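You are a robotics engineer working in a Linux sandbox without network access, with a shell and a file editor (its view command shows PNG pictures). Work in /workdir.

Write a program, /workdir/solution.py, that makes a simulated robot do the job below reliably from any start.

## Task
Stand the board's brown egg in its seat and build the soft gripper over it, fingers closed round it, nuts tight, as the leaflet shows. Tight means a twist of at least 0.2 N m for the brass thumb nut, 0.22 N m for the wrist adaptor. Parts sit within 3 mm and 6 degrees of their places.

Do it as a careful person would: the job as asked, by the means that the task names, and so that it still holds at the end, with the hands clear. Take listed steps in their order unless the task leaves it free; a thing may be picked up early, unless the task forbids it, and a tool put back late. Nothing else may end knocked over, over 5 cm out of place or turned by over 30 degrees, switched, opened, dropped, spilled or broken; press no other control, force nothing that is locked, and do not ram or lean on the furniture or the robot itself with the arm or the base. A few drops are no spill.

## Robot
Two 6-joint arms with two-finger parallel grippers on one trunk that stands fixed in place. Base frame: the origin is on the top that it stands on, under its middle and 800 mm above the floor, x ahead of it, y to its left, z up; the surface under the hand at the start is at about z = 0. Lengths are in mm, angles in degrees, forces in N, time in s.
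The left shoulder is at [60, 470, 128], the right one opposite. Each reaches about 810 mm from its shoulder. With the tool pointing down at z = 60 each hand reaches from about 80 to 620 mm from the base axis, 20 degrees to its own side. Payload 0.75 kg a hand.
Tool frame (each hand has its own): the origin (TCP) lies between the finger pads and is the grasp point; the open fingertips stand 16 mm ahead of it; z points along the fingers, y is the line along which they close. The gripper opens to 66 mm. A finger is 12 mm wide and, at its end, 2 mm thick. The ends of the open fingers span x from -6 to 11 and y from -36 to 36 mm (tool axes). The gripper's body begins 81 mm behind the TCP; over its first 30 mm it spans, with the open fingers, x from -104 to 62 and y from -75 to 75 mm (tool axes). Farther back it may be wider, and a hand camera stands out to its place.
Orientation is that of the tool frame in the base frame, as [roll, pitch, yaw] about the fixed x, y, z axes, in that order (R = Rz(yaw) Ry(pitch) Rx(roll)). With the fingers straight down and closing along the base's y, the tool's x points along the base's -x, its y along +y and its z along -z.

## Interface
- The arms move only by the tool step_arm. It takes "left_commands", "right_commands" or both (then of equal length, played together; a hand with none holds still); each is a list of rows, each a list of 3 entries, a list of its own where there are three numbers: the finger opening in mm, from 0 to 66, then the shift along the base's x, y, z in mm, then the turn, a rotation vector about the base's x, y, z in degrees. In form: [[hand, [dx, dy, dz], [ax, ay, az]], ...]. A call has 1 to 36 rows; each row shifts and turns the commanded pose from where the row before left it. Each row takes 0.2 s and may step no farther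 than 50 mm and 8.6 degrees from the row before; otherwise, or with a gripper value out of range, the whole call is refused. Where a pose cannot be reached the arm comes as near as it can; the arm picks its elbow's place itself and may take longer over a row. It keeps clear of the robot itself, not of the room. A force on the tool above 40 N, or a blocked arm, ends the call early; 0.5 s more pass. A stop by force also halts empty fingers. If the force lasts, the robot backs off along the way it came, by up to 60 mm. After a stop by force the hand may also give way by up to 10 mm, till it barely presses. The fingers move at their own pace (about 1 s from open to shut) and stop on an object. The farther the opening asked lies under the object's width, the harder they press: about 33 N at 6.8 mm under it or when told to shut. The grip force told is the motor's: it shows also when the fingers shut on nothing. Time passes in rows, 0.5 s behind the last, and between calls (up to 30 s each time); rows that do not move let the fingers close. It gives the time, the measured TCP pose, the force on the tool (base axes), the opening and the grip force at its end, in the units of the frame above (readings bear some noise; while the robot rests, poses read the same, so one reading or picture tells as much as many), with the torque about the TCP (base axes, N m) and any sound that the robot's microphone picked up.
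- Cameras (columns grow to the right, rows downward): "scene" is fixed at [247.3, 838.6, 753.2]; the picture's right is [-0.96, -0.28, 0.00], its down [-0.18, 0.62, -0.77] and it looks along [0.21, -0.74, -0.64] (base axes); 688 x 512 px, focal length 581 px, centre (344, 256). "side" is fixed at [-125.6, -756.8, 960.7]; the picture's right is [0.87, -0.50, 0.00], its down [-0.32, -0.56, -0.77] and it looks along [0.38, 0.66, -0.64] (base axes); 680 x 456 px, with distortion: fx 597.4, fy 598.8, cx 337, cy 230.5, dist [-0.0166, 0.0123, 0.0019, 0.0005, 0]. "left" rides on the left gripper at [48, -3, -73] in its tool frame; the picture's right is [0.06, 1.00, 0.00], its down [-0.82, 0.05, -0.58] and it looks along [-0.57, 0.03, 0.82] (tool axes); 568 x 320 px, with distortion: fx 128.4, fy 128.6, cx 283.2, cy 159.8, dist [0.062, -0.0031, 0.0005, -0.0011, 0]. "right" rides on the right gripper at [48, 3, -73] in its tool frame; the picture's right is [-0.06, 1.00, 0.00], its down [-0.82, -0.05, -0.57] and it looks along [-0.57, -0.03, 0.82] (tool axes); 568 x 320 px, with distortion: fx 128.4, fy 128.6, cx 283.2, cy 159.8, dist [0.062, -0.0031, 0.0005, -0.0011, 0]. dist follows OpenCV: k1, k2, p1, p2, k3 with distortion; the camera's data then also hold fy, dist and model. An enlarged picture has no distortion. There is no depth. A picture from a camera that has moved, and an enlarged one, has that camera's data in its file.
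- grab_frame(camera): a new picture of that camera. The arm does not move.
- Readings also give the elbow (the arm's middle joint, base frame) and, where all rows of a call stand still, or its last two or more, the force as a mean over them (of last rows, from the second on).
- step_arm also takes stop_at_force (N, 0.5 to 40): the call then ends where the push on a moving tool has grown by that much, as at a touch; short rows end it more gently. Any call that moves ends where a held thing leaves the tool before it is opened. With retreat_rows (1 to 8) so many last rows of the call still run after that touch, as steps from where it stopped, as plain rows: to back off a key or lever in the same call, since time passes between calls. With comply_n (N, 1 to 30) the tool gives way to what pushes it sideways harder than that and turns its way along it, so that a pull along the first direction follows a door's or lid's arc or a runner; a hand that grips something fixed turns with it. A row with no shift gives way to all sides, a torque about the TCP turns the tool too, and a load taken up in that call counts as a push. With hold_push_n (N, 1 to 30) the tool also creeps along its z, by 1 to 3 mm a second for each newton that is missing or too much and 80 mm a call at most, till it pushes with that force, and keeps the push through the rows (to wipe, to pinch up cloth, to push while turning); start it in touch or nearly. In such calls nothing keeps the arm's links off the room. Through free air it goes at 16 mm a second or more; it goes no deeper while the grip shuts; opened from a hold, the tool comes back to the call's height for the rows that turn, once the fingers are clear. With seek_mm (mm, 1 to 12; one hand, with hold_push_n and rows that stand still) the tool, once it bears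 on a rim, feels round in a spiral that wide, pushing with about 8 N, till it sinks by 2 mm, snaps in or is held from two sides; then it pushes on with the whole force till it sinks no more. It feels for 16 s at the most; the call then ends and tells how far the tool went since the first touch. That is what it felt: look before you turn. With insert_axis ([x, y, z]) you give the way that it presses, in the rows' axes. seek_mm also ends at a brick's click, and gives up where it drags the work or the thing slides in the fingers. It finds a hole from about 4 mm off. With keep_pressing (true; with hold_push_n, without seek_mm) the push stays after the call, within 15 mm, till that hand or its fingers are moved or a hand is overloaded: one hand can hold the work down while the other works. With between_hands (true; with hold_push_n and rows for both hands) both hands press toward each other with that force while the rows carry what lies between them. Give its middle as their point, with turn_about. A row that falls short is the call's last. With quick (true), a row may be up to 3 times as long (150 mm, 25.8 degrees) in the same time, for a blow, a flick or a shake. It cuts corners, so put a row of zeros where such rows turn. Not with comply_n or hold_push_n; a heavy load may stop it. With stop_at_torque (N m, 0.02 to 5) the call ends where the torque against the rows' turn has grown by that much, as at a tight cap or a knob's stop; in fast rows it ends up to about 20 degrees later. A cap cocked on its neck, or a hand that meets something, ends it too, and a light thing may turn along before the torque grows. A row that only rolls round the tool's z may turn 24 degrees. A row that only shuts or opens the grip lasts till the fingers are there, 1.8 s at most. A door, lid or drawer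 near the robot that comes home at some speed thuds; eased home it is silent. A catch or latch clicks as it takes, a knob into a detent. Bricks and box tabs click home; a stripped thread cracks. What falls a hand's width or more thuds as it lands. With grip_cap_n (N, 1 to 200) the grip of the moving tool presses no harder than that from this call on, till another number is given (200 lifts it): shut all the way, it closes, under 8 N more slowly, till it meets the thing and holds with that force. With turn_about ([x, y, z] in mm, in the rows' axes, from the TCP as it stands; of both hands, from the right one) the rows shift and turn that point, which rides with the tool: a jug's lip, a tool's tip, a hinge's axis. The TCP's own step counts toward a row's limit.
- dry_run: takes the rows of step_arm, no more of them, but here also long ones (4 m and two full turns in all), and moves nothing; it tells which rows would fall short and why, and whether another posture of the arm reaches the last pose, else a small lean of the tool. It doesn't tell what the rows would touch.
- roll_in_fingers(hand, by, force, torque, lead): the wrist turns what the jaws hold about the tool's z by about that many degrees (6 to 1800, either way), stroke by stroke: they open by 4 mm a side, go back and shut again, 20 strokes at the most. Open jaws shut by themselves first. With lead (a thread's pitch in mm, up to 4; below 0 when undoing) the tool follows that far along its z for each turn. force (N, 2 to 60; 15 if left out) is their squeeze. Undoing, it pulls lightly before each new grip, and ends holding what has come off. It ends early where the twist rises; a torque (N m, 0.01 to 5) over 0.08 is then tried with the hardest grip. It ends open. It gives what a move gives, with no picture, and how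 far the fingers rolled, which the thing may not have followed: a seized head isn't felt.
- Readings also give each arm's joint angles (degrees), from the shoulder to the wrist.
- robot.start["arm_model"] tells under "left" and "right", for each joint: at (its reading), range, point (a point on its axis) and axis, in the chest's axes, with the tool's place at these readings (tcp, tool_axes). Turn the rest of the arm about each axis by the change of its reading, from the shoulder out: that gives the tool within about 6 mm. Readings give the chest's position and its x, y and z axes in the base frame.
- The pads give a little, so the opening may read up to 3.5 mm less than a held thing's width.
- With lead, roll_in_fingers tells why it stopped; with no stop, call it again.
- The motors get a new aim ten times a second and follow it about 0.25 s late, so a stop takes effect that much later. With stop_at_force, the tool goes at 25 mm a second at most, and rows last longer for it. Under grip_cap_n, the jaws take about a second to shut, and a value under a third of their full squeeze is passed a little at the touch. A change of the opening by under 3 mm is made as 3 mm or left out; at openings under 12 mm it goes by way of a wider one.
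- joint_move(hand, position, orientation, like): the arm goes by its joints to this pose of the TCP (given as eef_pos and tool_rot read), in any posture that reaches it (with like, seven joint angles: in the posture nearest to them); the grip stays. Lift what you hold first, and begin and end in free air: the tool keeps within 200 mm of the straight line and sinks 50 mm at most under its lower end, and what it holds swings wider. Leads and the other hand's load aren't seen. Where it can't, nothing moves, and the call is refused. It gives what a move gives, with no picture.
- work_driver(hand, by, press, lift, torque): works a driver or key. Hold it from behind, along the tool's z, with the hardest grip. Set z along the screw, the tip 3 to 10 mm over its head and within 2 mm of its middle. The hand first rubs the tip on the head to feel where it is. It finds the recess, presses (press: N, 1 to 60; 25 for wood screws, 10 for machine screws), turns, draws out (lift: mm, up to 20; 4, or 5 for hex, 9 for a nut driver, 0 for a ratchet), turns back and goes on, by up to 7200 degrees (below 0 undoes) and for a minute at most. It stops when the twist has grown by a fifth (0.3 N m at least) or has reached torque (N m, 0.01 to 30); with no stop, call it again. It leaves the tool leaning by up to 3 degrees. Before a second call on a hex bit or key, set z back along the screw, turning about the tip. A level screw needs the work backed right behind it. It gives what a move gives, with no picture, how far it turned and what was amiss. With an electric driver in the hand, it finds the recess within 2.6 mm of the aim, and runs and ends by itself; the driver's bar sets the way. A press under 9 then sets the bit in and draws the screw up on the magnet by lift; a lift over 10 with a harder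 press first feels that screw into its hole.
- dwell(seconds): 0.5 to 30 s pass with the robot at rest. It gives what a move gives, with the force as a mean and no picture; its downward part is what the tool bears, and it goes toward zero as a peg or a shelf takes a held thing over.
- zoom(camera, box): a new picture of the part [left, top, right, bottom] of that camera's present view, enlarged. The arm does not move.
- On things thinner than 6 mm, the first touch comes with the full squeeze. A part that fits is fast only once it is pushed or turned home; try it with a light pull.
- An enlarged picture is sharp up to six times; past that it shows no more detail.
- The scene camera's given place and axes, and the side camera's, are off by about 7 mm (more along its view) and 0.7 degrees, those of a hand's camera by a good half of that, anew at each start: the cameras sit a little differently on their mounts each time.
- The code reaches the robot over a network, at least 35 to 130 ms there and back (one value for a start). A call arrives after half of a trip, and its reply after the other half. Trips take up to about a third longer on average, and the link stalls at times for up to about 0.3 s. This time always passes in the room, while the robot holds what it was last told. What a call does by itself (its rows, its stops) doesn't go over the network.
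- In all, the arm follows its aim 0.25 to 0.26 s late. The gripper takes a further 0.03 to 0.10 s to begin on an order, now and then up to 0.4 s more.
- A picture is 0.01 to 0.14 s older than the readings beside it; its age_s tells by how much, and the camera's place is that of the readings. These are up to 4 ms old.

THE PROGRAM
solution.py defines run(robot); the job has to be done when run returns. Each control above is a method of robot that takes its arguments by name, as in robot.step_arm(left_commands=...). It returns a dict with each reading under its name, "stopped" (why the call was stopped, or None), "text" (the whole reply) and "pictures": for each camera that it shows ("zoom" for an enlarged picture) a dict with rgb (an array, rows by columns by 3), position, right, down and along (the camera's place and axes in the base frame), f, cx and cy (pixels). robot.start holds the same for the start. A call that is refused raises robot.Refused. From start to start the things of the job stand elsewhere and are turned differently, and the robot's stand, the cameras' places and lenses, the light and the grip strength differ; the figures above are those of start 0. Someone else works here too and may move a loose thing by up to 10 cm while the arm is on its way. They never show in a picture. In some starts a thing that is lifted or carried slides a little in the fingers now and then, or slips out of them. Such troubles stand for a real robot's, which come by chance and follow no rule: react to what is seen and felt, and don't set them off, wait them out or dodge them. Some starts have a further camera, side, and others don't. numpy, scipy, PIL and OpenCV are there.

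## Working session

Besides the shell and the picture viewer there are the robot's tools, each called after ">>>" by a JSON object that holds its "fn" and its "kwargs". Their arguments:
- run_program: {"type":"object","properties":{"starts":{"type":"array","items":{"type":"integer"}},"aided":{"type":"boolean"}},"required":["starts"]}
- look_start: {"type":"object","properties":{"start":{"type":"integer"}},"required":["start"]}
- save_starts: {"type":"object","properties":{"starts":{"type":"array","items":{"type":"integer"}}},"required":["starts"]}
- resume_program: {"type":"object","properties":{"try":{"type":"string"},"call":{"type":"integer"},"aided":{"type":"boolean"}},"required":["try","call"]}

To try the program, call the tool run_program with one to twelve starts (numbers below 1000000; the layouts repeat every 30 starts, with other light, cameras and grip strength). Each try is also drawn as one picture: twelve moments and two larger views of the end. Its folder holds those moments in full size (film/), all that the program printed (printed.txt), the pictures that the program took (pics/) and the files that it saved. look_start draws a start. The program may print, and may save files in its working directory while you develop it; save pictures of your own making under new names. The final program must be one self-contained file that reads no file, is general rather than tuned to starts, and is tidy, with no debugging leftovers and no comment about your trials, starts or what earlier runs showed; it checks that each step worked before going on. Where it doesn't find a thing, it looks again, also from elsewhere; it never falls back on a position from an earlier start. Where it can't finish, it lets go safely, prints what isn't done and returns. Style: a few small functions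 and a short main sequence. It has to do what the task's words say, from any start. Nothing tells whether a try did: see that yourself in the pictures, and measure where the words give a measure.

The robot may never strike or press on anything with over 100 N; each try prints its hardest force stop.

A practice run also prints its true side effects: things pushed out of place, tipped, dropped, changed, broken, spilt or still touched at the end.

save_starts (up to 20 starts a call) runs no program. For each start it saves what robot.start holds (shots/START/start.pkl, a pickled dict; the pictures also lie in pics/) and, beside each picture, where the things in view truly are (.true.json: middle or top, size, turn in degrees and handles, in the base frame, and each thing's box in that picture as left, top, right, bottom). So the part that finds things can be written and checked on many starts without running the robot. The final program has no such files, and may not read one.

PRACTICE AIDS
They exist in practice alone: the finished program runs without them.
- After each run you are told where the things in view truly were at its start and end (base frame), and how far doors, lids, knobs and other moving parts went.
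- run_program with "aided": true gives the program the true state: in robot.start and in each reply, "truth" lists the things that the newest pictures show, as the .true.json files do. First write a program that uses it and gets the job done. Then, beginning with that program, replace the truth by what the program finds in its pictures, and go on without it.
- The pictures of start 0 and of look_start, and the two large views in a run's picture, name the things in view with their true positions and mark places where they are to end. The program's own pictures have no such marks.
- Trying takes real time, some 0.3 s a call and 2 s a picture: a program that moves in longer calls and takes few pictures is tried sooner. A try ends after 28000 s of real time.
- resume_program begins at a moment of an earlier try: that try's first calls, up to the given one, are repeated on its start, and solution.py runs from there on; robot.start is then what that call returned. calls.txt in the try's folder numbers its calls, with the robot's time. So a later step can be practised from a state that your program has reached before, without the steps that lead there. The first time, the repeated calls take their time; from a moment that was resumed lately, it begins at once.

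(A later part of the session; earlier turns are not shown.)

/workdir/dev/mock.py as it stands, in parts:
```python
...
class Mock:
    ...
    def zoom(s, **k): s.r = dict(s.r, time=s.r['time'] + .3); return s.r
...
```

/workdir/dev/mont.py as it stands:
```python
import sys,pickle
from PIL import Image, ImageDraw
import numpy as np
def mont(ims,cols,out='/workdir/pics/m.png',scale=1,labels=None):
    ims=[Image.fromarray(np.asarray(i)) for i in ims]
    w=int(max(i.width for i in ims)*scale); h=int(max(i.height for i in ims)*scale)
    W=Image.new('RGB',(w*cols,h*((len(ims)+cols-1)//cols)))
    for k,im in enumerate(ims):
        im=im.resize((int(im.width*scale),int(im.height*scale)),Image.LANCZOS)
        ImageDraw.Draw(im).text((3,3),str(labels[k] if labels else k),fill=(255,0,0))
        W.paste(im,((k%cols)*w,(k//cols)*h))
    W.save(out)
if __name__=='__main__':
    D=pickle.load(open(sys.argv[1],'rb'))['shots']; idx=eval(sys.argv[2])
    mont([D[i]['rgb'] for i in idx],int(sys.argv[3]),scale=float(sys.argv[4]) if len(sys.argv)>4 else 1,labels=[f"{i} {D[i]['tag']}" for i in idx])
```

```bash
cd /workdir; awk '/FIT finger 1/,/FIT ring 1/' runs/041_start1/log.txt | cut -c1-190 | head -150
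```

```text
FIT finger 1
easiest calls 290-290 t 345 cpu 0.6 finger [ 100. -256.  130.] tilt 0 right theta 30 tilt 30 rest None
easiest calls 290-290 t 345 cpu 0.2 finger [ 100. -256.  130.] tilt 0 right theta 30 tilt 30 rest None
   see 293 right board True score 0.73 seen 274 sur 6 step [ 0.6 -2.3 -1.6 -0.2 -0.1 -0. ] doubt [1.5 1.1 1.1 0.2 0.2 0.2]
   see 293 right stand True score 0.76 seen 42 sur 0 step [ 0.2 -0.1 -0.2 -0.  -0.  -0. ] doubt [0.5 0.4 0.5 0.1 0.1 0.2]
   see 294 right finger True score 0.80 seen 138 sur 0 step [-0.4  0.4  0.9  2.7  1.1 -0.6] doubt [3.1 3.1 3.  5.  5.  5. ]
   see 298 right board True score 0.72 seen 295 sur 2 step [ 0.1 -0.9 -0.3 -0.   0.   0. ] doubt [1.2 0.9 1.  0.2 0.2 0.2]
   see 298 right stand True score 0.75 seen 22 sur 0 step [ 0.1 -0.1 -0.2 -0.  -0.  -0. ] doubt [0.4 0.4 0.4 0.1 0.1 0.2]
   see 299 right finger True score 0.79 seen 114 sur 2 step [ 0.   0.4  1.3  0.1 -0.   0.2] doubt [0.3 0.3 1.1 0.3 0.4 0.3]
pick finger calls 290-302 t 362 cpu 0.8 back 50 width 13.7 off [-0.9 -0.4  0.2 -1.5  0.1  0.3]
   see 311 right finger True score 0.59 seen 74 sur 1 step [-0.   0.2  0.7 -2.5 -0.8  0.6] doubt [0.3 1.3 1.3 4.1 2.  2. ]
   see 313 right board True score 0.82 seen 172 sur 6 step [ 1.8  0.9  0.5  0.2 -0.1 -0.1] doubt [1.1 1.1 1.1 0.2 0.2 0.2]
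   see 313 right stand True score 0.78 seen 81 sur 3 step [-0.2  0.8  0.4  0.   0.  -0.1] doubt [0.4 0.6 0.5 0.1 0.1 0.2]
   see 313 right palm True score 0.76 seen 381 sur 1 step [ 0.   0.1  0.4 -0.1 -0.1  0.1] doubt [0.3 0.4 0.7 0.2 0.2 0.2]
   see 314 right finger True score 0.61 seen 52 sur 3 step [-0.  -0.5 -0.4 -0.5 -0.1  0.4] doubt [0.2 0.3 0.6 0.8 0.5 0.7]
   see 314 right stand True score 0.73 seen 99 sur 1 step [ 0.1  0.2  0.   0.  -0.   0. ] doubt [0.2 0.2 0.3 0.1 0.1 0.1]
   see 314 right palm True score 0.76 seen 453 sur 1 step [ 0.1 -0.  -0.  -0.1 -0.1  0.1] doubt [0.2 0.1 0.2 0.1 0.1 0.1]
    watch 314 None True [50.9 -1.6 -3.6  0.6 -0.3  0.5] F [5.4 8.  1.6] stand [ 0.4  0.2  0.2 -0.  -0.   0. ]
   see 316 right board True score 0.83 seen 170 sur 1 step [ 0.3  0.  -0.1  0.   0.   0. ] doubt [0.4 0.5 0.5 0.1 0.1 0.1]
   see 316 right stand True score 0.77 seen 91 sur 1 step [-0.1  0.2  0.2  0.   0.  -0. ] doubt [0.2 0.3 0.4 0.1 0.1 0.1]
   see 316 right palm True score 0.76 seen 358 sur 1 step [-0.   0.1  0.1 -0.  -0.   0. ] doubt [0.2 0.2 0.3 0.1 0.1 0.1]
   see 317 right finger True score 0.64 seen 54 sur 1 step [-0.1 -0.1 -0.3 -0.1  0.  -0.1] doubt [0.2 0.3 0.6 0.9 0.6 0.7]
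   see 317 right stand True score 0.74 seen 99 sur 0 step [ 0.   0.1  0.   0.  -0.   0. ] doubt [0.2 0.2 0.2 0.1 0.1 0.1]
   see 317 right palm True score 0.75 seen 455 sur 2 step [-0.1  0.  -0.1 -0.  -0.   0. ] doubt [0.2 0.1 0.2 0.1 0.1 0.1]
    watch 317 None True [49.9 -0.1 -0.3 -0.   0.3 -0.4] F [5.3 7.5 1.6] stand [ 0.3  0.3  0.2 -0.  -0.   0. ]
bring calls 311-319 t 381 cpu 1.5 
   see 320 right finger True score 0.58 seen 63 sur 1 step [-0.  -0.1 -0.3 -0.4  0.1  0.1] doubt [0.2 0.3 0.6 0.9 0.5 0.7]
   see 320 right stand True score 0.81 seen 92 sur 0 step [ 0.1  0.4  0.4  0.1 -0.   0. ] doubt [0.8 0.8 0.8 0.1 0.1 0.2]
   see 320 right palm True score 0.76 seen 407 sur 2 step [ 0.1  0.  -0.4 -0.   0.  -0.1] doubt [0.2 0.2 0.5 0.1 0.1 0.1]
    watch 320 None True [29.6  4.  -1.6 -0.8  0.1 -0.3] F [-3.9 -6.  -3. ] stand [ 0.3  0.3  0.2 -0.  -0.   0. ]
   see 321 scene stand True score 0.86 seen 53 sur 2 step [-0.  -0.2  1.1 -0.   0.  -0. ] doubt [0.3 0.6 0.9 0.1 0.1 0.1]
   see 321 scene palm True score 0.80 seen 376 sur 4 step [-0.1  0.2  0.4  0.   0.  -0. ] doubt [0.2 0.5 0.7 0.1 0.1 0.1]
   see 321 scene finger False score 0.00 seen 0 sur 0 step [0. 0. 0. 0. 0. 0.] doubt [0.3 0.5 0.8 0.3 0.4 0.5]
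    watch 321 scene False [29.6  4.  -1.6 -0.8  0.1 -0.3] F [-3.9 -6.  -3. ] stand [ 0.3  0.4  0.3 -0.  -0.   0. ]
   see 322 side stand True score 0.83 seen 85 sur 5 step [ 0.  -0.6  0.5 -0.   0.1  0. ] doubt [0.3 0.5 0.8 0.1 0.1 0.1]
   see 322 side palm True score 0.76 seen 854 sur 2 step [ 0.  -0.1 -0.3  0.1 -0.1  0. ] doubt [0.3 0.5 0.6 0.1 0.1 0.1]
   see 322 side finger False score 0.44 seen 164 sur 7 step [-0.2  0.2 -1.1 -0.  -0.3 -0.2] doubt [0.3 0.5 0.8 0.3 0.4 0.5]
    watch 322 side False [29.6  4.  -1.6 -0.8  0.  -0.3] F [-3.9 -6.  -3. ] stand [ 0.3  0.3  0.3 -0.  -0.   0.1]
   see 325 right finger True score 0.62 seen 65 sur 0 step [-0.  -0.  -0.3 -0.1 -0.   0.1] doubt [0.2 0.3 0.5 0.9 0.5 0.7]
   see 325 right stand True score 0.85 seen 87 sur 1 step [ 0.2  0.4  0.5  0.1 -0.   0. ] doubt [0.7 0.7 0.7 0.1 0.1 0.1]
   see 325 right palm True score 0.76 seen 377 sur 2 step [ 0.1  0.1 -0.3 -0.1  0.  -0. ] doubt [0.2 0.2 0.4 0.1 0.1 0.1]
    watch 325 None True [28.6 -0.2 -0.6 -0.1 -0.2 -0.1] F [-0.8 -1.7 -0.2] stand [ 0.3  0.3  0.3 -0.  -0.   0.1]
   see 326 scene stand True score 0.86 seen 39 sur 0 step [-0.  0. -0. -0.  0.  0.] doubt [0.2 0.5 0.6 0.1 0.1 0.1]
   see 326 scene palm True score 0.80 seen 382 sur 1 step [-0.   0.1  0.   0.   0.  -0. ] doubt [0.1 0.5 0.6 0.1 0.1 0.1]
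   see 326 scene finger False score 0.00 seen 0 sur 0 step [0. 0. 0. 0. 0. 0.] doubt [0.2 0.5 0.8 0.3 0.3 0.5]
    watch 326 scene False [28.6 -0.2 -0.6 -0.1 -0.2 -0.1] F [-0.8 -1.7 -0.2] stand [ 0.2  0.3  0.3 -0.  -0.   0.1]
   see 327 side stand True score 0.83 seen 85 sur 2 step [-0.1 -0.3 -0.1 -0.   0.   0. ] doubt [0.2 0.5 0.6 0.1 0.1 0.1]
   see 327 side palm True score 0.74 seen 855 sur 1 step [ 0.  -0.1 -0.1  0.1 -0.  -0. ] doubt [0.2 0.4 0.6 0.1 0.1 0.1]
   see 327 side finger False score 0.42 seen 164 sur 1 step [-0.   0.2 -0.6  0.2  0.   0.1] doubt [0.3 0.5 0.8 0.3 0.3 0.5]
    watch 327 side False [28.6 -0.2 -0.6 -0.1 -0.2 -0.1] F [-0.8 -1.7 -0.2] stand [ 0.2  0.2  0.3 -0.  -0.   0.1]
   see 335 right finger True score 0.62 seen 65 sur 1 step [ 0.   0.  -0.3 -0.  -0.   0.3] doubt [0.2 0.3 0.5 0.9 0.5 0.6]
   see 335 right stand True score 0.85 seen 88 sur 0 step [ 0.2  0.1  0.2  0.  -0.  -0. ] doubt [0.5 0.5 0.5 0.1 0.1 0.1]
   see 335 right palm True score 0.76 seen 377 sur 1 step [ 0.1  0.  -0.1 -0.1  0.   0. ] doubt [0.2 0.2 0.4 0.1 0.1 0.1]
    watch 335 None True [28.7 -0.3 -0.7 -0.3 -0.5  0.1] F [2.8 6.4 0.9] stand [ 0.2  0.2  0.3 -0.  -0.   0.1]
   see 336 scene stand True score 0.86 seen 39 sur 0 step [-0. -0. -0. -0.  0.  0.] doubt [0.2 0.5 0.6 0.1 0.1 0.1]
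   see 336 scene palm True score 0.80 seen 381 sur 1 step [-0.   0.1 -0.   0.   0.  -0. ] doubt [0.1 0.4 0.6 0.1 0.1 0.1]
   see 336 scene finger False score 0.00 seen 0 sur 0 step [0. 0. 0. 0. 0. 0.] doubt [0.2 0.5 0.7 0.3 0.3 0.5]
    watch 336 scene False [28.7 -0.3 -0.7 -0.3 -0.5  0.1] F [2.8 6.4 0.9] stand [ 0.2  0.2  0.3 -0.  -0.   0.1]
   see 337 side stand True score 0.84 seen 85 sur 1 step [-0.1 -0.2 -0.1 -0.   0.   0. ] doubt [0.2 0.4 0.5 0.1 0.1 0.1]
   see 337 side palm True score 0.74 seen 855 sur 1 step [ 0.  -0.1 -0.1  0.  -0.  -0. ] doubt [0.2 0.4 0.5 0.1 0.1 0.1]
   see 337 side finger False score 0.44 seen 163 sur 3 step [-0.1  0.3 -0.5  0.3 -0.1  0. ] doubt [0.3 0.4 0.7 0.3 0.3 0.5]
    watch 337 side False [28.7 -0.3 -0.6 -0.3 -0.5  0.1] F [2.8 6.4 0.9] stand [ 0.2  0.2  0.3 -0.  -0.   0.1]
    align 319-342 [ 0.2  0.2  0.3 -0.2 -0.6  0.2] doubt [0.2 0.2 0.5 0.3 0.3 0.5]
   see 346 right finger True score 0.56 seen 69 sur 1 step [ 0.  -0.1 -0.3 -0.3 -0.1 -0. ] doubt [0.2 0.3 0.5 0.9 0.5 0.6]
   see 346 right stand True score 0.83 seen 104 sur 1 step [ 0.1  0.2  0.3 -0.   0.2  0.1] doubt [1.8 1.8 0.9 0.2 0.2 1.2]
   see 346 right palm True score 0.75 seen 344 sur 5 step [-0.1 -0.1 -0.5 -0.  -0.  -0.3] doubt [0.2 0.4 0.7 0.1 0.1 0.2]
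    watch 346 None True [20.2 -0.  -0.  -1.3  0.6 -0.6] F [1.1 2.4 2.6] stand [ 0.4  0.4  0.3 -0.   0.   0.1]
   see 352 right finger True score 0.58 seen 75 sur 1 step [-0.  -0.3 -0.1 -0.3  0.2  0.2] doubt [0.2 0.3 0.5 0.9 0.5 0.6]
   see 352 right stand True score 0.77 seen 81 sur 1 step [-0.   0.3  0.9  0.1  0.1  0. ] doubt [1.9 1.9 1.1 0.2 0.2 1.2]
   see 352 right palm True score 0.72 seen 273 sur 17 step [ 0.9 -0.4  0.1 -0.1  0.2 -0.1] doubt [0.3 0.5 0.8 0.2 0.1 0.2]
    watch 352 None True [ 7.6 -0.8 -1.  -0.3  0.8 -0. ] F [-6.9 -5.7 -1.8] stand [0.9 0.1 0.3 0.  0.2 0.1]
   see 356 right finger True score 0.60 seen 76 sur 1 step [ 0.  -0.2 -0.1 -0.2  0.  -0.2] doubt [0.2 0.3 0.5 0.8 0.5 0.6]
   see 356 right stand True score 0.80 seen 75 sur 0 step [ 0.1  0.4  0.4  0.  -0.1 -0. ] doubt [1.8 1.8 0.9 0.2 0.2 1.2]
   see 356 right palm True score 0.68 seen 257 sur 15 step [ 0.6 -0.6 -0.6 -0.1  0.1  0. ] doubt [0.3 0.5 0.7 0.2 0.1 0.1]
    watch 356 None True [ 2.  -0.8 -0.9 -1.1  0.6  0.2] F [-7.3 -4.2 -2.5] stand [1.1 0.  0.3 0.1 0.2 0.1]
   see 359 right finger True score 0.59 seen 76 sur 0 step [ 0.  -0.  -0.1 -0.1 -0.1 -0.2] doubt [0.1 0.3 0.5 0.8 0.5 0.5]
   see 359 right stand True score 0.79 seen 75 sur 0 step [-0.1  0.4  0.4  0.  -0.1 -0. ] doubt [1.8 1.8 0.9 0.2 0.2 1.2]
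   see 359 right palm True score 0.70 seen 252 sur 10 step [ 0.5 -0.3 -0.7 -0.1  0.   0.1] doubt [0.3 0.5 0.7 0.2 0.1 0.1]
    watch 359 None True [ 1.7 -0.9 -0.6 -0.5 -0.   0.3] F [-6.  -1.9 -1.7] stand [1.2 0.1 0.3 0.1 0.2 0.1]
slide calls 319-359 t 406 cpu 3.6 
release palm calls 359-365 t 411 cpu 0.0 
   see 366 right board True score 0.84 seen 192 sur 4 step [ 2.   1.7 -0.1  0.   0.1  0. ] doubt [1.9 1.9 1.1 0.2 0.2 0.3]
   see 366 right stand True score 0.81 seen 41 sur 0 step [-0.3  0.  -0.  -0.   0.  -0. ] doubt [1.  1.  0.6 0.1 0.1 0.4]
   see 366 right palm True score 0.82 seen 203 sur 5 step [ 0.7 -0.2  0.   0.  -0.   0.1] doubt [0.3 0.4 0.5 0.1 0.1 0.2]
   see 367 right stand True score 0.82 seen 57 sur 1 step [-0.2  0.2  0.1  0.   0.  -0. ] doubt [0.3 0.4 0.4 0.1 0.1 0.2]
   see 367 right palm True score 0.71 seen 465 sur 6 step [ 0.2  0.1  0.2 -0.1 -0.2 -0. ] doubt [0.2 0.1 0.4 0.1 0.1 0.1]
   see 367 right finger True score 0.75 seen 91 sur 4 step [-2.2  1.5  1.5  1.   0.6  0.1] doubt [1.6 1.6 1.5 3.  3.  3. ]
    misfit 1.1 mm 0.9 deg [-0.6  0.6  0.8  0.5  0.6  0.4] doubt [0.2 0.2 1.  0.4 0.4 0.4]
inspect finger calls 365-367 t 411 cpu 0.8 
CHECKPOINT 367 t 411 wall 641 cpu 78 {'step_arm': [243, 423, 399], 'grab_frame': [49, 36, 0], 'zoom': [75, 49, 0]}
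FIT finger 2
easiest calls 367-367 t 411 cpu 0.4 finger [ 100. -200.  130.] tilt 0 right theta 40 tilt 40 rest None
easiest calls 367-367 t 411 cpu 0.2 finger [ 100. -200.  130.] tilt 0 right theta 40 tilt 40 rest None
   see 369 right board True score 0.70 seen 347 sur 6 step [-2.3 -1.6 -1.  -0.1  0.1 -0. ] doubt [1.4 1.5 1.3 0.2 0.2 0.2]
   see 370 right finger True score 0.77 seen 214 sur 0 step [ 0.3 -0.4 -0.6  0.7  1.9  1.6] doubt [3.1 3.1 3.  5.  5.  5. ]
   see 374 right board True score 0.70 seen 358 sur 1 step [-0.7 -0.4 -0.4 -0.1  0.  -0. ] doubt [1.  1.  1.1 0.2 0.1 0.2]
   see 375 right finger True score 0.76 seen 244 sur 2 step [-0.6  0.2  0.4 -0.   0.2 -0. ] doubt [0.5 0.3 0.5 0.2 0.2 0.3]
pick finger calls 367-380 t 425 cpu 0.7 back 50 width 4.1 off [ 0.1 -0.3 -1.1 -1.2 -1.  -0. ]
   see 389 right finger False score 0.34 seen 229 sur 11 step [-0.9  0.1 -1.4  2.6  7.3  3.4] doubt [1.9 0.9 1.2 2.3 4.  2. ]
   see 389 right finger False score 0.52 seen 219 sur 53 step [  3.1  -3.8  -4.4   0.9   7.9 -11.5] doubt [4.1 2.  2.7 5.  8.7 4.5]
   see 389 right finger True score 0.53 seen 216 sur 10 step [  2.4  -3.9  -4.1   0.9   7.5 -11.8] doubt [10.1  5.   6.6 12.1 21.3 11. ]
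   see 391 right board True score 0.83 seen 143 sur 2 step [-0.9 -0.8 -0.7 -0.1  0.1  0.2] doubt [1.2 1.2 1.  0.2 0.2 0.2]
   see 391 right stand True score 0.77 seen 53 sur 5 step [-0.3  0.1  0.4 -0.  -0.1  0.1] doubt [0.4 0.6 0.5 0.1 0.1 0.1]
   see 391 right palm True score 0.80 seen 182 sur 28 step [ 0.7 -0.3  0.3 -0.1  0.  -0.1] doubt [0.2 0.2 0.2 0.1 0.1 0.1]
   see 392 right finger True score 0.54 seen 111 sur 2 step [-0.5 -0.  -0.2 -0.1  0.5 -0.3] doubt [0.6 0.2 0.4 0.4 0.9 0.5]
   see 392 right stand True score 0.78 seen 55 sur 18 step [-0.3  0.1  0.   0.  -0.   0.2] doubt [0.2 0.3 0.2 0.1 0.1 0.1]
   see 392 right palm True score 0.81 seen 237 sur 36 step [ 0.3 -0.1  0.1 -0.2 -0.1 -0.2] doubt [0.1 0.1 0.1 0.1 0.1 0.1]
    watch 392 None True [40.3 -1.4 14.1  0.1  0.9 -0.3] F [0.6 0.5 1.5] stand [ 0.1 -0.6  0.5  0.1  0.2  0.3]
   see 395 right board True score 0.84 seen 88 sur 0 step [ 0.1 -0.1 -0.1 -0.   0.   0. ] doubt [0.6 0.7 0.6 0.1 0.1 0.1]
   see 395 right stand True score 0.79 seen 57 sur 6 step [-0.3 -0.2  0.2 -0.  -0.1  0.1] doubt [0.4 0.4 0.4 0.1 0.1 0.1]
   see 395 right palm True score 0.74 seen 174 sur 14 step [ 0.5 -0.2  0.1 -0.1 -0.  -0. ] doubt [0.2 0.2 0.2 0.1 0.1 0.1]
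   see 396 right finger True score 0.56 seen 86 sur 0 step [-0.1  0.  -0.   0.   0.3 -0.3] doubt [0.6 0.2 0.4 0.5 1.  0.6]
   see 396 right stand True score 0.81 seen 48 sur 14 step [-0.1 -0.   0.  -0.  -0.   0.2] doubt [0.2 0.2 0.1 0.1 0.1 0.1]
   see 396 right palm True score 0.77 seen 190 sur 12 step [ 0.2 -0.  -0.1 -0.1 -0.1 -0.1] doubt [0.1 0.1 0.1 0.1 0.1 0.1]
    watch 396 None True [49.9 -0.2  0.4  0.7  1.  -0.4] F [-5.9 -7.2 -1.7] stand [ 0.1 -0.6  0.5  0.1  0.2  0.4]
bring calls 389-398 t 444 cpu 1.1 
   see 399 right finger True score 0.67 seen 87 sur 0 step [ 0.  -0.1  0.2 -0.2 -0.4 -0. ] doubt [0.6 0.2 0.4 0.5 1.  0.7]
   see 399 right stand True score 0.79 seen 57 sur 2 step [-0.5 -0.3 -0.2 -0.1 -0.   0.1] doubt [0.9 0.9 0.8 0.2 0.2 0.1]
   see 399 right palm False score 0.70 seen 265 sur 42 step [-0.3 -0.7 -0.3 -0.1 -0.1 -0.1] doubt [0.2 0.2 0.2 0.1 0.1 0.1]
    watch 399 None True [30.  -0.7  1.6 -0.2 -0.1  0.1] F [ 6.9 11.6  1.1] stand [ 0.1 -0.6  0.5  0.1  0.2  0.4]
   see 400 scene stand True score 0.82 seen 53 sur 11 step [-0.9  0.3 -0.3  0.  -0.1  0.1] doubt [0.5 0.6 0.7 0.1 0.1 0.1]
   see 400 scene palm True score 0.79 seen 352 sur 18 step [-0.1 -0.6 -0.2  0.1 -0.  -0.1] doubt [0.1 0.5 0.6 0.1 0.1 0.1]
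   see 400 scene finger False score 0.00 seen 0 sur 0 step [0. 0. 0. 0. 0. 0.] doubt [0.6 0.4 0.6 0.3 0.6 0.5]
    watch 400 scene False [30.  -0.7  1.6 -0.3 -0.1  0.1] F [ 6.9 11.6  1.1] stand [ 0.1 -0.5  0.6  0.1  0.2  0.4]
   see 401 side stand True score 0.79 seen 331 sur 30 step [ 0.4 -0.  -0.6 -0.1 -0.3 -0.2] doubt [0.3 0.5 0.6 0.1 0.1 0.1]
   see 401 side palm False score 0.75 seen 569 sur 40 step [ 0.1 -0.2  0.7  0.1 -0.2 -0.3] doubt [0.2 0.4 0.5 0.1 0.1 0.1]
   see 401 side finger False score 0.31 seen 217 sur 2 step [-0.1 -0.3  0.  -0.2  0.2 -0.3] doubt [0.6 0.2 0.6 0.3 0.6 0.5]
    watch 401 side False [30.  -0.7  1.6 -0.2 -0.   0.2] F [ 6.9 11.6  1.1] stand [ 0.2 -0.5  0.5  0.1  0.1  0.3]
   see 410 right finger True score 0.69 seen 77 sur 1 step [-0.1  0.1  0.2  0.2 -0.2 -0.3] doubt [0.6 0.2 0.4 0.5 1.  0.6]
   see 410 right stand True score 0.75 seen 60 sur 3 step [-0.4 -0.6 -0.  -0.1  0.   0. ] doubt [0.5 0.5 0.5 0.1 0.1 0.1]
   see 410 right palm False score 0.68 seen 275 sur 49 step [-0.5 -0.8 -0.2 -0.2 -0.1 -0. ] doubt [0.2 0.2 0.2 0.1 0.1 0.1]
    watch 410 None True [28.7 -0.4 -0.1  0.8 -0.  -0.4] F [2.1 3.6 2.7] stand [ 0.2 -0.5  0.5  0.1  0.1  0.3]
   see 411 scene stand True score 0.80 seen 58 sur 32 step [-0.3  0.8 -1.  -0.  -0.1 -0. ] doubt [0.2 0.4 0.5 0.1 0.1 0.1]
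   see 411 scene palm False score 0.79 seen 349 sur 127 step [-0.5 -1.2  0.7  0.1 -0.1 -0.1] doubt [0.1 0.4 0.5 0.1 0.1 0.1]
   see 411 scene finger False score 0.00 seen 0 sur 0 step [0. 0. 0. 0. 0. 0.] doubt [0.5 0.3 0.6 0.3 0.6 0.5]
    watch 411 scene False [28.7 -0.4 -0.1  0.8 -0.  -0.4] F [2.1 3.6 2.7] stand [ 0.2 -0.5  0.5  0.1  0.1  0.3]
   see 412 side stand False score 0.80 seen 330 sur 43 step [-0.1 -0.7 -0.1 -0.1 -0.2 -0.1] doubt [0.2 0.4 0.5 0.1 0.1 0.1]
   see 412 side palm False score 0.74 seen 557 sur 121 step [-0.3 -0.3  1.5  0.1 -0.3 -0.2] doubt [0.2 0.4 0.5 0.1 0.1 0.1]
    watch 412 side False [28.7 -0.4 -0.1  0.8 -0.  -0.4] F [2.1 3.6 2.7] stand [ 0.2 -0.5  0.5  0.1  0.1  0.3]
    align 398-412 [-0.3 -0.4 -0.1  0.8 -0.  -0.4] doubt [0.4 0.2 0.3 0.3 0.6 0.5]
   see 416 right finger True score 0.70 seen 47 sur 2 step [ 0.1  0.1  0.   0.3 -1.  -0.4] doubt [0.6 0.2 0.3 0.5 1.  0.6]
   see 416 right stand True score 0.80 seen 64 sur 1 step [-0.5 -1.   0.1 -0.1 -0.   0.1] doubt [1.9 1.9 0.9 0.2 0.2 1.2]
   see 416 right palm True score 0.70 seen 280 sur 18 step [-0.4 -0.6 -0.1 -0.  -0.2 -0.1] doubt [0.3 0.3 0.2 0.1 0.1 0.3]
    watch 416 None True [21.9 -1.7 -3.1  0.7 -0.2 -0.3] F [ 7.1 10.4  2.9] stand [-0.4 -1.3  0.5  0.   0.   0.3]
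   see 422 right finger True score 0.62 seen 74 sur 3 step [ 0.3 -0.1 -0.2 -0.4 -0.8 -0.2] doubt [0.7 0.2 0.3 0.5 1.1 0.7]
   see 422 right stand True score 0.69 seen 63 sur 4 step [-0.5  3.6  0.6  0.1  0.  -1. ] doubt [1.9 1.9 1.  0.2 0.2 1.2]
   see 422 right palm False score 0.29 seen 272 sur 8 step [-0.2 -0.2  0.5 -0.1  0.1  0.2] doubt [0.3 0.3 0.2 0.1 0.2 0.3]
    watch 422 None True [ 5.6  0.6 -0.6 -0.9 -0.3  0.9] F [ 9.1 14.7 -0.9] stand [-0.7  0.9  0.6  0.   0.  -0.6]
   see 426 right finger True score 0.56 seen 87 sur 6 step [-0.2 -0.  -0.1  0.2  0.  -1.3] doubt [0.6 0.2 0.3 0.5 1.  0.7]
   see 426 right stand True score 0.66 seen 57 sur 5 step [ 0.3 -0.7  0.6  0.  -0.  -2.4] doubt [1.9 1.9 0.9 0.2 0.2 1.3]
```

```bash
cd /workdir; cat dev/mo.py; for s in 0 2 6 8 13; do echo == $s; awk '/FIT finger 1/,/FIT ring 1/' runs/041_start$s/log.txt | grep -E "^(easiest|pick|put_down|bring|slide|inspect|PRINT|FIT)" | awk '!(/^easiest/ && p==$0) {print} {p=$0}' | sed 's/cpu [0-9.]*//' | cut -c1-150 | uniq -w 22 | head -24; done
```

```text
import sys,glob
from mont import mont
from PIL import Image
f=sorted(glob.glob('/workdir/runs/%s*/o/*.jpg'%sys.argv[1]))
if len(sys.argv)>2: f=[x for x in f if eval(sys.argv[2],{'n':int(x.split('/')[-1][:4]),'s':x})]
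f=f[-24:]
cols=3 if len(f)<=6 else 4
mont([Image.open(x).convert('RGB') for x in f],cols,scale=.9 if cols==3 else .68,labels=[x.split('/')[-1][:-4] for x in f])
== 0
FIT finger 1
easiest calls 296-296 t 394  finger [ 100. -256.  130.] tilt 0 right theta 0 tilt 0 rest [  92.8 -256.   122.     0.     0.   180. ]
pick finger calls 296-309 t 414  back 50 width 17.6 off [-0.5 -0.2 -0.1 -0.7 -0.5  0.8]
bring calls 318-318 SETBACK the finger lies wrongly in the fingers
put_down calls 318-318 SETBACK the finger lies wrongly in the fingers
PRINT 318 Once more: the finger lies wrongly in the fingers.
bring calls 318-330 t 429  
put_down calls 318-341 t 439  
easiest calls 341-341 t 439  finger [ 101.6 -254.6  131.4] tilt 0 right theta 0 tilt 0 rest [  92.8 -256.   122.     0.     0.   180. ]
pick finger calls 341-349 SETBACK the finger is not where it was
PRINT 349 Once more: the finger is not where it was.
easiest calls 355-355 t 451  finger [ 102.9 -256.2  126.7] tilt 7 right theta 10 tilt 4 rest [ 100. -256.  122.    0.    0.    0.]
easiest calls 361-361 SETBACK no hand gets at the finger
PRINT 361 Once more: no hand gets at the finger.
FIT finger 2
easiest calls 361-361 t 459  finger [ 100. -144.  130.] tilt 0 left theta 40 tilt 40 rest None
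pick finger calls 361-378 t 482  back 50 width 4.0 off [ 2.  -0.1 -0.8 -0.4 -0.4 -0.1]
PRINT 387 Once more: the finger has slipped.
bring calls 387-403 t 500  
put_down calls 387-417 t 511  
easiest calls 417-417 t 511  finger [  99.6 -143.   129.8] tilt 0 left theta 40 tilt 40 rest None
pick finger calls 417-430 t 521  back 50 width 4.0 off [ 0.2 -0.5 -0.3 -1.9 -0.9 -0.4]
bring calls 439-447 t 538  
slide calls 447-549 t 605  
== 2
FIT finger 1
easiest calls 278-278 t 342  finger [ 100. -256.  130.] tilt 0 right theta 0 tilt 0 rest None
pick finger calls 278-293 t 359  back 50 width 17.8 off [ 0.4 -0.   0.6 -0.4 -0.8 -1.1]
PRINT 302 Once more: the finger has slipped.
bring calls 302-320 t 381  
put_down calls 302-331 t 390  
easiest calls 331-331 t 390  finger [ 100.2 -255.2  130.6] tilt 1 right theta 0 tilt 1 rest None
pick finger calls 331-334 SETBACK the finger is not where it was
PRINT 334 Once more: the finger is not where it was.
easiest calls 334-334 t 392  finger [ 100.2 -255.2  130.6] tilt 1 right theta 0 tilt 1 rest None
PRINT 340 Once more: the finger is not where it was seen.
FIT finger 2
easiest calls 340-340 t 401  finger [ 100. -144.  130.] tilt 0 right theta 30 tilt 30 rest None
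pick finger calls 340-352 t 415  back 50 width 17.8 off [ 0.   0.  -0.6  0.1 -1.   0.1]
bring calls 361-370 t 433  
slide calls 370-371 SETBACK the finger has slipped
PRINT 371 Once more: the finger has slipped.
bring calls 371-383 t 447  
put_down calls 371-393 t 455  
easiest calls 393-393 t 455  finger [ 101.  -142.9  130.8] tilt 0 right theta 30 tilt 30 rest None
pick finger calls 393-409 t 466  back 50 width 17.8 off [ 2.7  0.3  2.   0.9  0.9 -0.7]
bring calls 418-427 t 482  
slide calls 427-503 t 533  
inspect finger calls 509-517 SETBACK the finger does not sit right
== 6
FIT finger 1
easiest calls 214-214 t 263  finger [ 100. -256.  130.] tilt 0 right theta 0 tilt 0 rest [  92.8 -256.   122.     0.     0.   180. ]
pick finger calls 214-228 t 281  back 50 width 13.8 off [ 1.   0.5 -0.5  1.9 -1.3 -0.4]
bring calls 237-237 SETBACK the finger lies wrongly in the fingers
put_down calls 237-237 SETBACK the finger lies wrongly in the fingers
PRINT 237 Once more: the finger lies wrongly in the fingers.
bring calls 237-255 t 300  
put_down calls 237-266 t 309  
easiest calls 266-266 t 309  finger [  98.4 -254.5  131.1] tilt 1 right theta 0 tilt 1 rest [  92.8 -256.   122.     0.     0.   180. ]
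pick finger calls 266-269 SETBACK the finger is not where it was
PRINT 269 Once more: the finger is not where it was.
easiest calls 269-269 t 313  finger [  98.4 -254.5  131.1] tilt 1 right theta 0 tilt 1 rest [  92.8 -256.   122.     0.     0.   180. ]
PRINT 275 Once more: the finger is not where it was seen.
FIT finger 2
easiest calls 275-275 t 320  finger [ 100. -200.  130.] tilt 0 left theta 60 tilt 60 rest None
pick finger calls 275-279 SETBACK the finger is not where it was
PRINT 279 Once more: the finger is not where it was.
easiest calls 279-279 t 333  finger [ 100. -200.  130.] tilt 0 left theta 60 tilt 60 rest None
easiest calls 286-286 t 346  finger [ 104.8 -187.1   15.3] tilt 25 right theta 40 tilt 57 rest [ 100. -200.  122.    0.    0.    0.]
pick finger calls 286-289 SETBACK the finger is not where it was
PRINT 289 Once more: the finger is not where it was.
easiest calls 289-289 t 353  finger [ 100. -144.  130.] tilt 0 right theta 20 tilt 20 rest [ 100. -200.  122.    0.    0.    0.]
pick finger calls 289-297 SETBACK the finger is not where it was
PRINT 297 Once more: the finger is not where it was.
== 8
FIT finger 1
easiest calls 300-300 t 356  finger [ 100. -256.  130.] tilt 0 right theta 30 tilt 30 rest None
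pick finger calls 300-314 t 372  back 50 width 13.8 off [ 0.9  0.4 -0.3  1.4  0.1 -0.7]
bring calls 323-331 t 390  
slide calls 331-385 t 426  
inspect finger calls 392-394 t 432  
FIT finger 2
easiest calls 394-394 t 432  finger [ 100. -200.  130.] tilt 0 right theta 40 tilt 40 rest None
pick finger calls 394-406 t 445  back 50 width 4.1 off [ 0.6  0.3 -0.4  1.3  0.6  0.1]
bring calls 415-424 t 462  
slide calls 424-476 SETBACK the finger has slipped
PRINT 476 Once more: the finger has slipped.
bring calls 476-476 SETBACK the right arm has no free way
put_down calls 476-476 SETBACK the right arm has no free way
PRINT 476 Once more: the right arm has no free way.
bring calls 476-476 SETBACK the right arm has no free way
put_down calls 476-476 SETBACK the right arm has no free way
PRINT 476 Once more: the right arm has no free way.
FIT finger 3
bring calls 476-476 SETBACK the right arm has no free way
put_down calls 476-476 SETBACK the right arm has no free way
PRINT 476 Once more: the right arm has no free way.
bring calls 476-476 SETBACK the right arm has no free way
put_down calls 476-476 SETBACK the right arm has no free way
== 13
FIT finger 1
easiest calls 245-245 t 314  finger [ 100. -144.  130.] tilt 0 left theta 10 tilt 10 rest None
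pick finger calls 245-258 t 328  back 50 width 17.8 off [ 0.8  0.3 -0.1  0.9 -1.9 -0.8]
bring calls 267-275 t 346  
slide calls 275-373 t 415  
inspect finger calls 380-388 SETBACK the finger does not sit right
PRINT 388 Once more: the finger does not sit right.
easiest calls 388-388 t 432  finger [-49.9   4.4 167.7] tilt 7 left theta 10 tilt 17 rest None
PRINT 394 Once more: the finger is not where it was seen.
easiest calls 394-394 t 438  finger [ 100. -200.  130.] tilt 0 left theta 30 tilt 30 rest None
pick finger calls 394-405 t 449  back 50 width 14.1 off [ 0.   0.2 -0.   0.7  1.3 -0.1]
bring calls 414-422 t 468  
slide calls 422-466 t 504  
inspect finger calls 473-481 SETBACK the finger does not sit right
PRINT 481 Once more: the finger does not sit right.
FIT finger 2
easiest calls 481-481 t 521  finger [-43.6   3.1 171.2] tilt 1 left theta 0 tilt 1 rest None
PRINT 487 Once more: the finger is not where it was seen.
easiest calls 487-487 t 530  finger [ 100. -256.  130.] tilt 0 left theta 40 tilt 40 rest None
pick finger calls 487-490 SETBACK the finger is not where it was
PRINT 490 Once more: the finger is not where it was.
easiest calls 496-496 t 545  finger [  89.1 -246.7    3.9] tilt 18 left theta 60 tilt 51 rest None
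pick finger calls 496-499 SETBACK the finger is not where it was
PRINT 499 Once more: the finger is not where it was.
```

```bash
cd /workdir/dev; python3 mo.py 041_start6 '214<n<290 and "finger" in s'; awk '/FIT finger 1/,/FIT finger 2/' ../runs/041_start6/log.txt | grep -E "see" | grep -v stand | cut -c1-170 | head -24
```

```text
   see 217 right board True score 0.77 seen 277 sur 2 step [-0.2  0.3 -0.1  0.1  0.1  0.1] doubt [1.6 1.3 1.3 0.2 0.2 0.2]
   see 218 right finger True score 0.79 seen 150 sur 1 step [-0.5  0.9  2.1  1.8  0.9 -0.9] doubt [3.1 3.1 3.  5.  5.  5. ]
   see 222 right board True score 0.77 seen 270 sur 0 step [-0.3 -0.1  0.2  0.   0.   0. ] doubt [1.2 0.9 1.1 0.2 0.2 0.2]
   see 223 right finger True score 0.78 seen 152 sur 1 step [ 0.1 -0.2 -0.  -0.1  0.   0. ] doubt [0.2 0.4 1.  0.3 0.3 0.3]
   see 237 right finger False score 0.44 seen 126 sur 5 step [ 0.2 -0.5 -1.5  3.5  1.6 -0.6] doubt [0.3 1.3 1.3 4.1 2.  2. ]
   see 237 right finger True score 0.58 seen 95 sur 12 step [ -0.7  -7.6  -2.  -19.5  -0.6   0.8] doubt [0.6 2.8 2.7 9.  4.5 4.5]
   see 239 right board True score 0.70 seen 293 sur 3 step [ 1.   0.1 -0.5 -0.  -0.2 -0. ] doubt [1.6 1.2 1.3 0.2 0.2 0.2]
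   see 240 right finger True score 0.56 seen 65 sur 3 step [-0.1 -0.4 -0.5 -0.1  0.3 -0.4] doubt [0.2 0.3 0.8 0.8 0.6 0.5]
   see 250 right board True score 0.69 seen 259 sur 3 step [ 1.4 -0.2  0.   0.  -0.  -0.3] doubt [1.4 1.  1.2 0.2 0.2 0.2]
   see 251 right finger True score 0.56 seen 68 sur 3 step [-0.  -0.5 -0.1 -0.1  0.2 -0.1] doubt [0.2 0.3 0.7 0.9 0.6 0.6]
   see 268 right board False score 0.46 seen 275 sur 3 step [-0.6 -0.5 -1.  -0.1 -0.1  0.2] doubt [1.5 1.1 1.2 0.2 0.2 0.2]
   see 269 right finger False score 0.29 seen 153 sur 21 step [-1.8  6.8 -2.8  4.8 -3.3  1.7] doubt [1.8 1.8 1.8 3.  3.  3. ]
   see 271 right board False score 0.57 seen 264 sur 2 step [-1.3 -0.6  0.1 -0.   0.   0.2] doubt [1.9 1.3 1.3 0.2 0.2 0.2]
   see 274 right board False score 0.61 seen 314 sur 3 step [ 1.7  0.9  2.   0.2 -0.3 -0. ] doubt [2.1 1.3 1.7 0.2 0.2 0.2]
   see 274 right palm False score 0.48 seen 123 sur 4 step [-3.   0.8  2.3  0.1  0.   0.3] doubt [2.  1.1 1.8 0.4 0.4 0.5]
confirm finger calls 269-275 SETBACK the finger is not where it was seen
PRINT 275 Once more: the finger is not where it was seen.
```

View /workdir/pics/m.png

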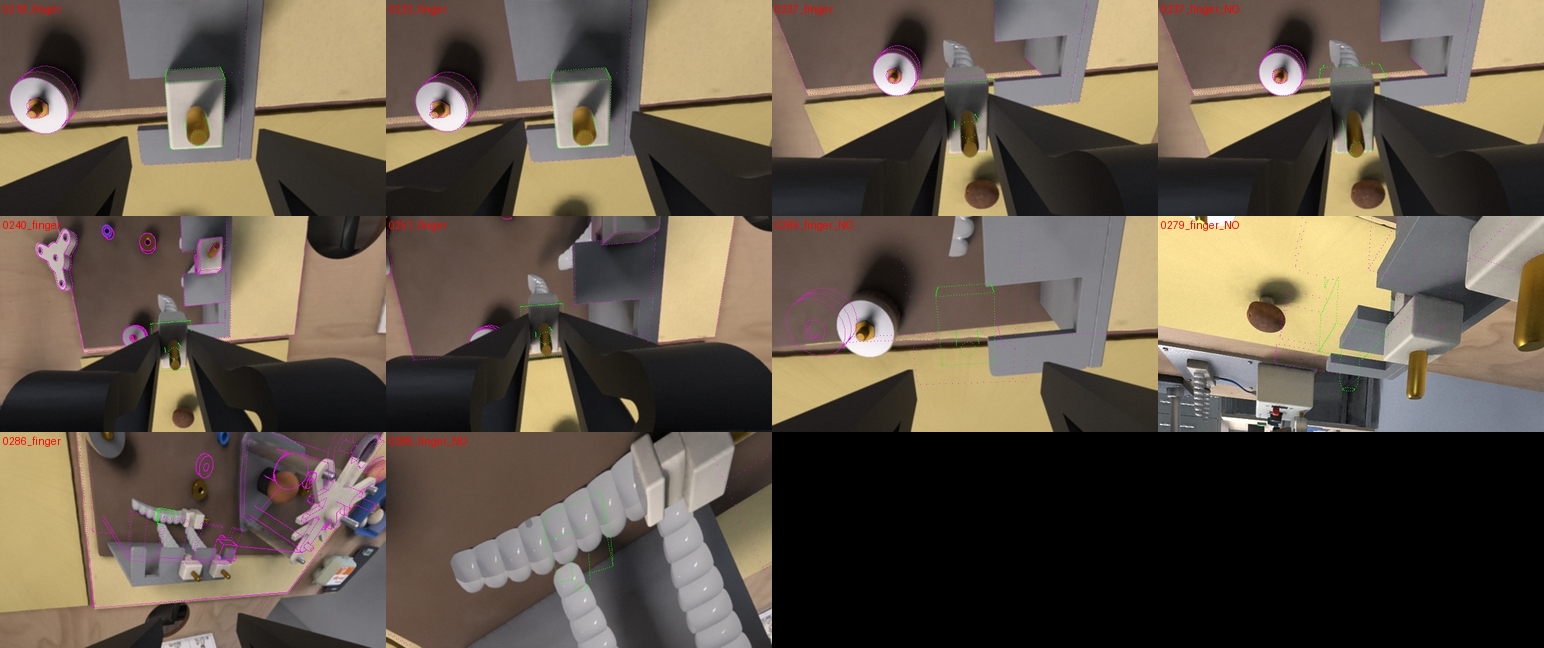

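```bash
cd /workdir/dev; cat mont.py; ls ../runs/041_start6/pics | sed -n '1,3p'; python3 - <<'E'
from mont import mont
from PIL import Image
import glob
fs=['../runs/041_start6/o/0223_finger.jpg','../runs/041_start6/o/0237_finger_NO.jpg']+sorted(glob.glob('../runs/041_start1/o/0389_finger*.jpg'))[:1]+sorted(glob.glob('../runs/041_start1/o/0311_finger*.jpg'))[:1]+sorted(glob.glob('../runs/041_start2/o/0361_finger*.jpg'))[:1]+sorted(glob.glob('../runs/041_start2/o/0302_finger*.jpg'))[:1]
mont([Image.open(x).convert('RGB').crop((120,0,450,320)) for x in fs],3,scale=1.5,labels=[x[8:] for x in fs])
E
```

```text
import sys,pickle
from PIL import Image, ImageDraw
import numpy as np
def mont(ims,cols,out='/workdir/pics/m.png',scale=1,labels=None):
    ims=[Image.fromarray(np.asarray(i)) for i in ims]
    w=int(max(i.width for i in ims)*scale); h=int(max(i.height for i in ims)*scale)
    W=Image.new('RGB',(w*cols,h*((len(ims)+cols-1)//cols)))
    for k,im in enumerate(ims):
        im=im.resize((int(im.width*scale),int(im.height*scale)),Image.LANCZOS)
        ImageDraw.Draw(im).text((3,3),str(labels[k] if labels else k),fill=(255,0,0))
        W.paste(im,((k%cols)*w,(k//cols)*h))
    W.save(out)
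if __name__=='__main__':
    D=pickle.load(open(sys.argv[1],'rb'))['shots']; idx=eval(sys.argv[2])
    mont([D[i]['rgb'] for i in idx],int(sys.argv[3]),scale=float(sys.argv[4]) if len(sys.argv)>4 else 1,labels=[f"{i} {D[i]['tag']}" for i in idx])
000_left.json
000_left.png
000_right.json
```

View /workdir/pics/m.png

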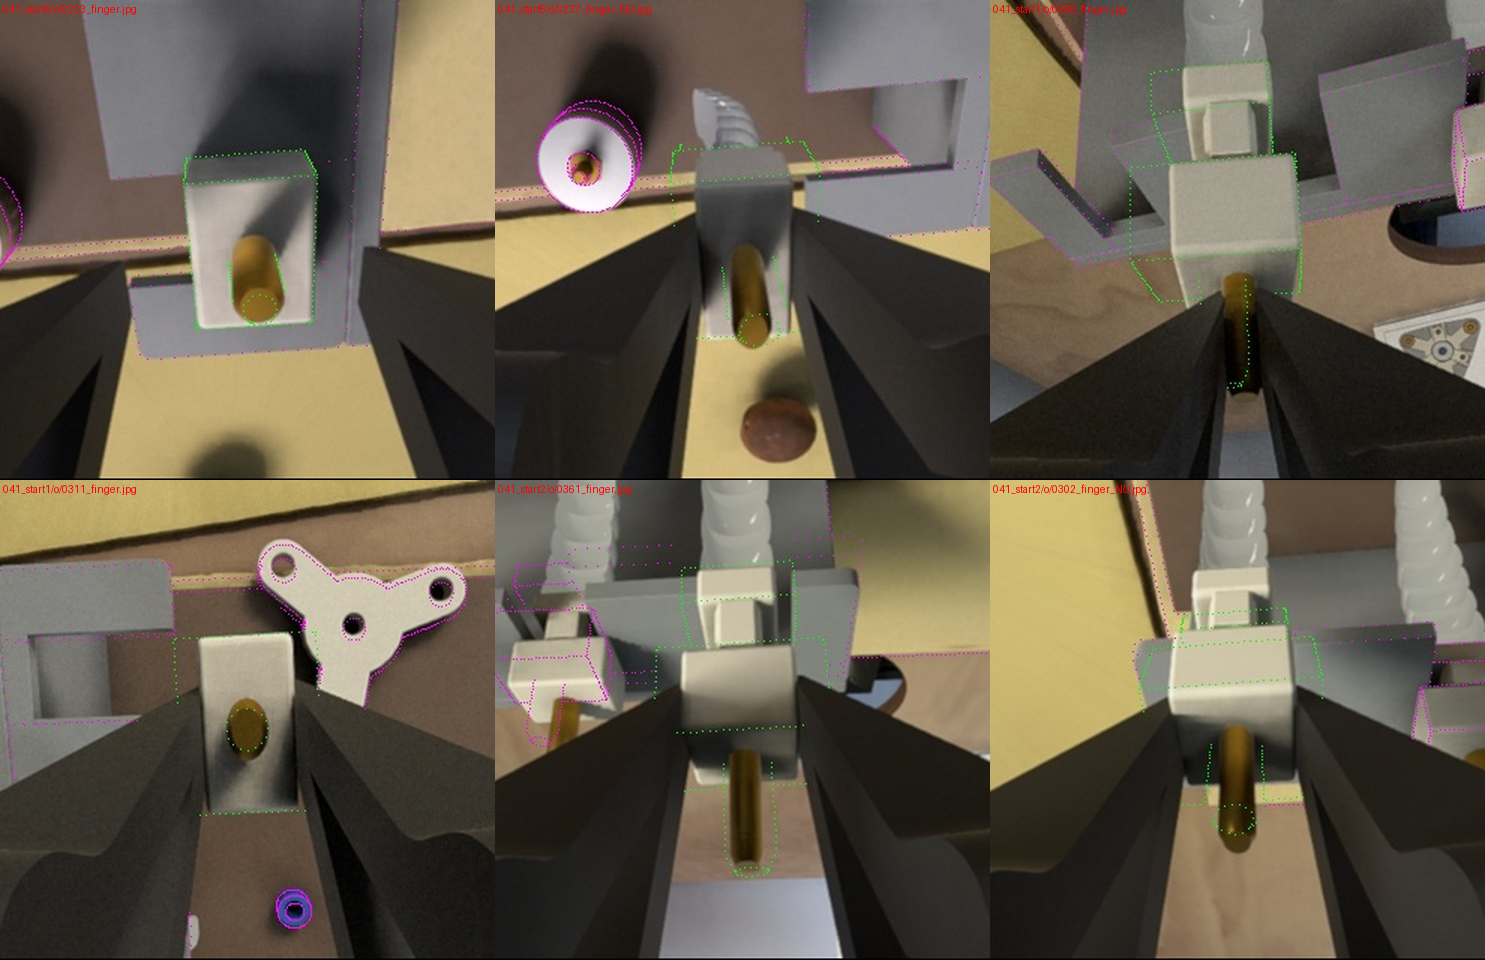

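```bash
cd /workdir/dev; for s in 0 2; do awk '/FIT seat 1/,/FIT egg 1/' ../runs/041_start$s/log.txt | grep -vE "see .* (stand|board) True" | cut -c1-260 | head -17; done; python3 - <<'E'
from mont import mont
from PIL import Image
import glob
fs=sorted(glob.glob('../runs/041_start2/o/00[3-6]*seat*.jpg'))[:8]
fs+=sorted(glob.glob('../runs/041_start0/pics/*zoom.png'))[7:15]
mont([Image.open(x).convert('RGB') for x in fs],4,scale=.68,labels=[x[12:] for x in fs])
E
```

```text
FIT seat 1
confirm seat calls 36-42 SETBACK the seat is not where it was seen
PRINT 42 Once more: the seat is not where it was seen.
look_round calls 42-53 t 118 cpu 2.7 palm [120.9 241.    7.9] tilt 0; manifold [ -70.2 -163.6    8. ] tilt 1; egg [-19.2 259.9  28.8] tilt 3; egg [-62.8 358.1  10.4] tilt 92; adaptor [ -58.1 -291.6   17.5] tilt 1; coupling [-160.4  157.7  -15.3] tilt 86; nut [
look_round calls 53-92 t 170 cpu 9.1 palm [120.9 241.    7.9] tilt 0; manifold [ -70.2 -163.6    8. ] tilt 1; egg [-19.2 259.9  28.8] tilt 3; egg [-62.8 358.1  10.4] tilt 92; adaptor [ -58.1 -291.6   17.5] tilt 1; coupling [-160.4  157.7  -15.3] tilt 86; nut [
confirm seat calls 92-99 SETBACK the seat is not where it was seen
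PRINT 99 Once more: the seat is not where it was seen.
   see 109 left stand False score 0.60 seen 13 sur 0 step [-0.1 -0.   0.1 -0.  -0.  -0. ] doubt [0.5 0.4 0.5 0.1 0.1 0.1]
look_round calls 99-110 t 192 cpu 2.4 palm [120.9 241.    7.9] tilt 0; manifold [ -70.2 -163.6    8. ] tilt 1; egg [-19.2 259.9  28.8] tilt 3; egg [-62.8 358.1  10.4] tilt 92; adaptor [ -58.1 -291.6   17.5] tilt 1; coupling [-160.4  157.7  -15.3] tilt 86; nut 
look_round calls 110-145 t 232 cpu 8.8 palm [120.9 241.    7.9] tilt 0; manifold [ -70.2 -163.6    8. ] tilt 1; egg [-19.2 259.9  28.8] tilt 3; egg [-62.8 358.1  10.4] tilt 92; adaptor [ -58.1 -291.6   17.5] tilt 1; coupling [-160.4  157.7  -15.3] tilt 86; nut
confirm seat calls 145-145 SETBACK no camera gets near enough
PRINT 145 Once more: no camera gets near enough.
FAILED the seat is not fitted
FIT egg 1
FIT seat 1
   see 42 right seat True score 0.63 seen 289 sur 0 step [-0.7 -0.4 -0.4  0.4  0.5  0. ] doubt [1.6 1.6 1.5 2.5 2.5 0.1]
confirm seat calls 36-42 t 91 cpu 1.6 [-16.8 261.6  16.5] tilt 2
easiest calls 42-42 t 91 cpu 0.3 seat [-16.8 261.6  16.5] tilt 2 left theta 65 tilt 63 rest None
   see 47 left seat False score 0.00 seen 0 sur 0 step [0. 0. 0. 0. 0. 0.] doubt [0.8 0.6 1.  0.5 0.5 0.1]
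pick seat calls 42-47 SETBACK the seat is not where it was
PRINT 47 Once more: the seat is not where it was.
   see 53 left seat True score 0.77 seen 271 sur 4 step [ 1.4  0.4  2.6  0.2 -0.6  0. ] doubt [1.6 1.6 1.6 2.5 2.5 0.1]
confirm seat calls 47-53 t 114 cpu 1.5 [-17.3 262.7  17.5] tilt 1
easiest calls 53-53 t 114 cpu 0.3 seat [-17.3 262.7  17.5] tilt 1 left theta 65 tilt 64 rest None
   see 56 left seat False score 0.00 seen 0 sur 0 step [0. 0. 0. 0. 0. 0.] doubt [0.5 0.4 1.2 0.6 0.6 0. ]
pick seat calls 53-56 SETBACK the seat is not where it was
PRINT 56 Once more: the seat is not where it was.
   see 62 left seat True score 0.79 seen 273 sur 3 step [ 1.3  0.9  2.4  0.3 -0.5 -0. ] doubt [1.6 1.6 1.6 2.5 2.5 0.1]
confirm seat calls 56-62 t 128 cpu 2.2 [-17.3 262.9  17.4] tilt 1
easiest calls 62-62 t 128 cpu 0.3 seat [-17.3 262.9  17.4] tilt 1 left theta 65 tilt 64 rest None
   see 65 left seat False score 0.00 seen 0 sur 0 step [0. 0. 0. 0. 0. 0.] doubt [0.5 0.4 1.2 0.6 0.5 0. ]
```

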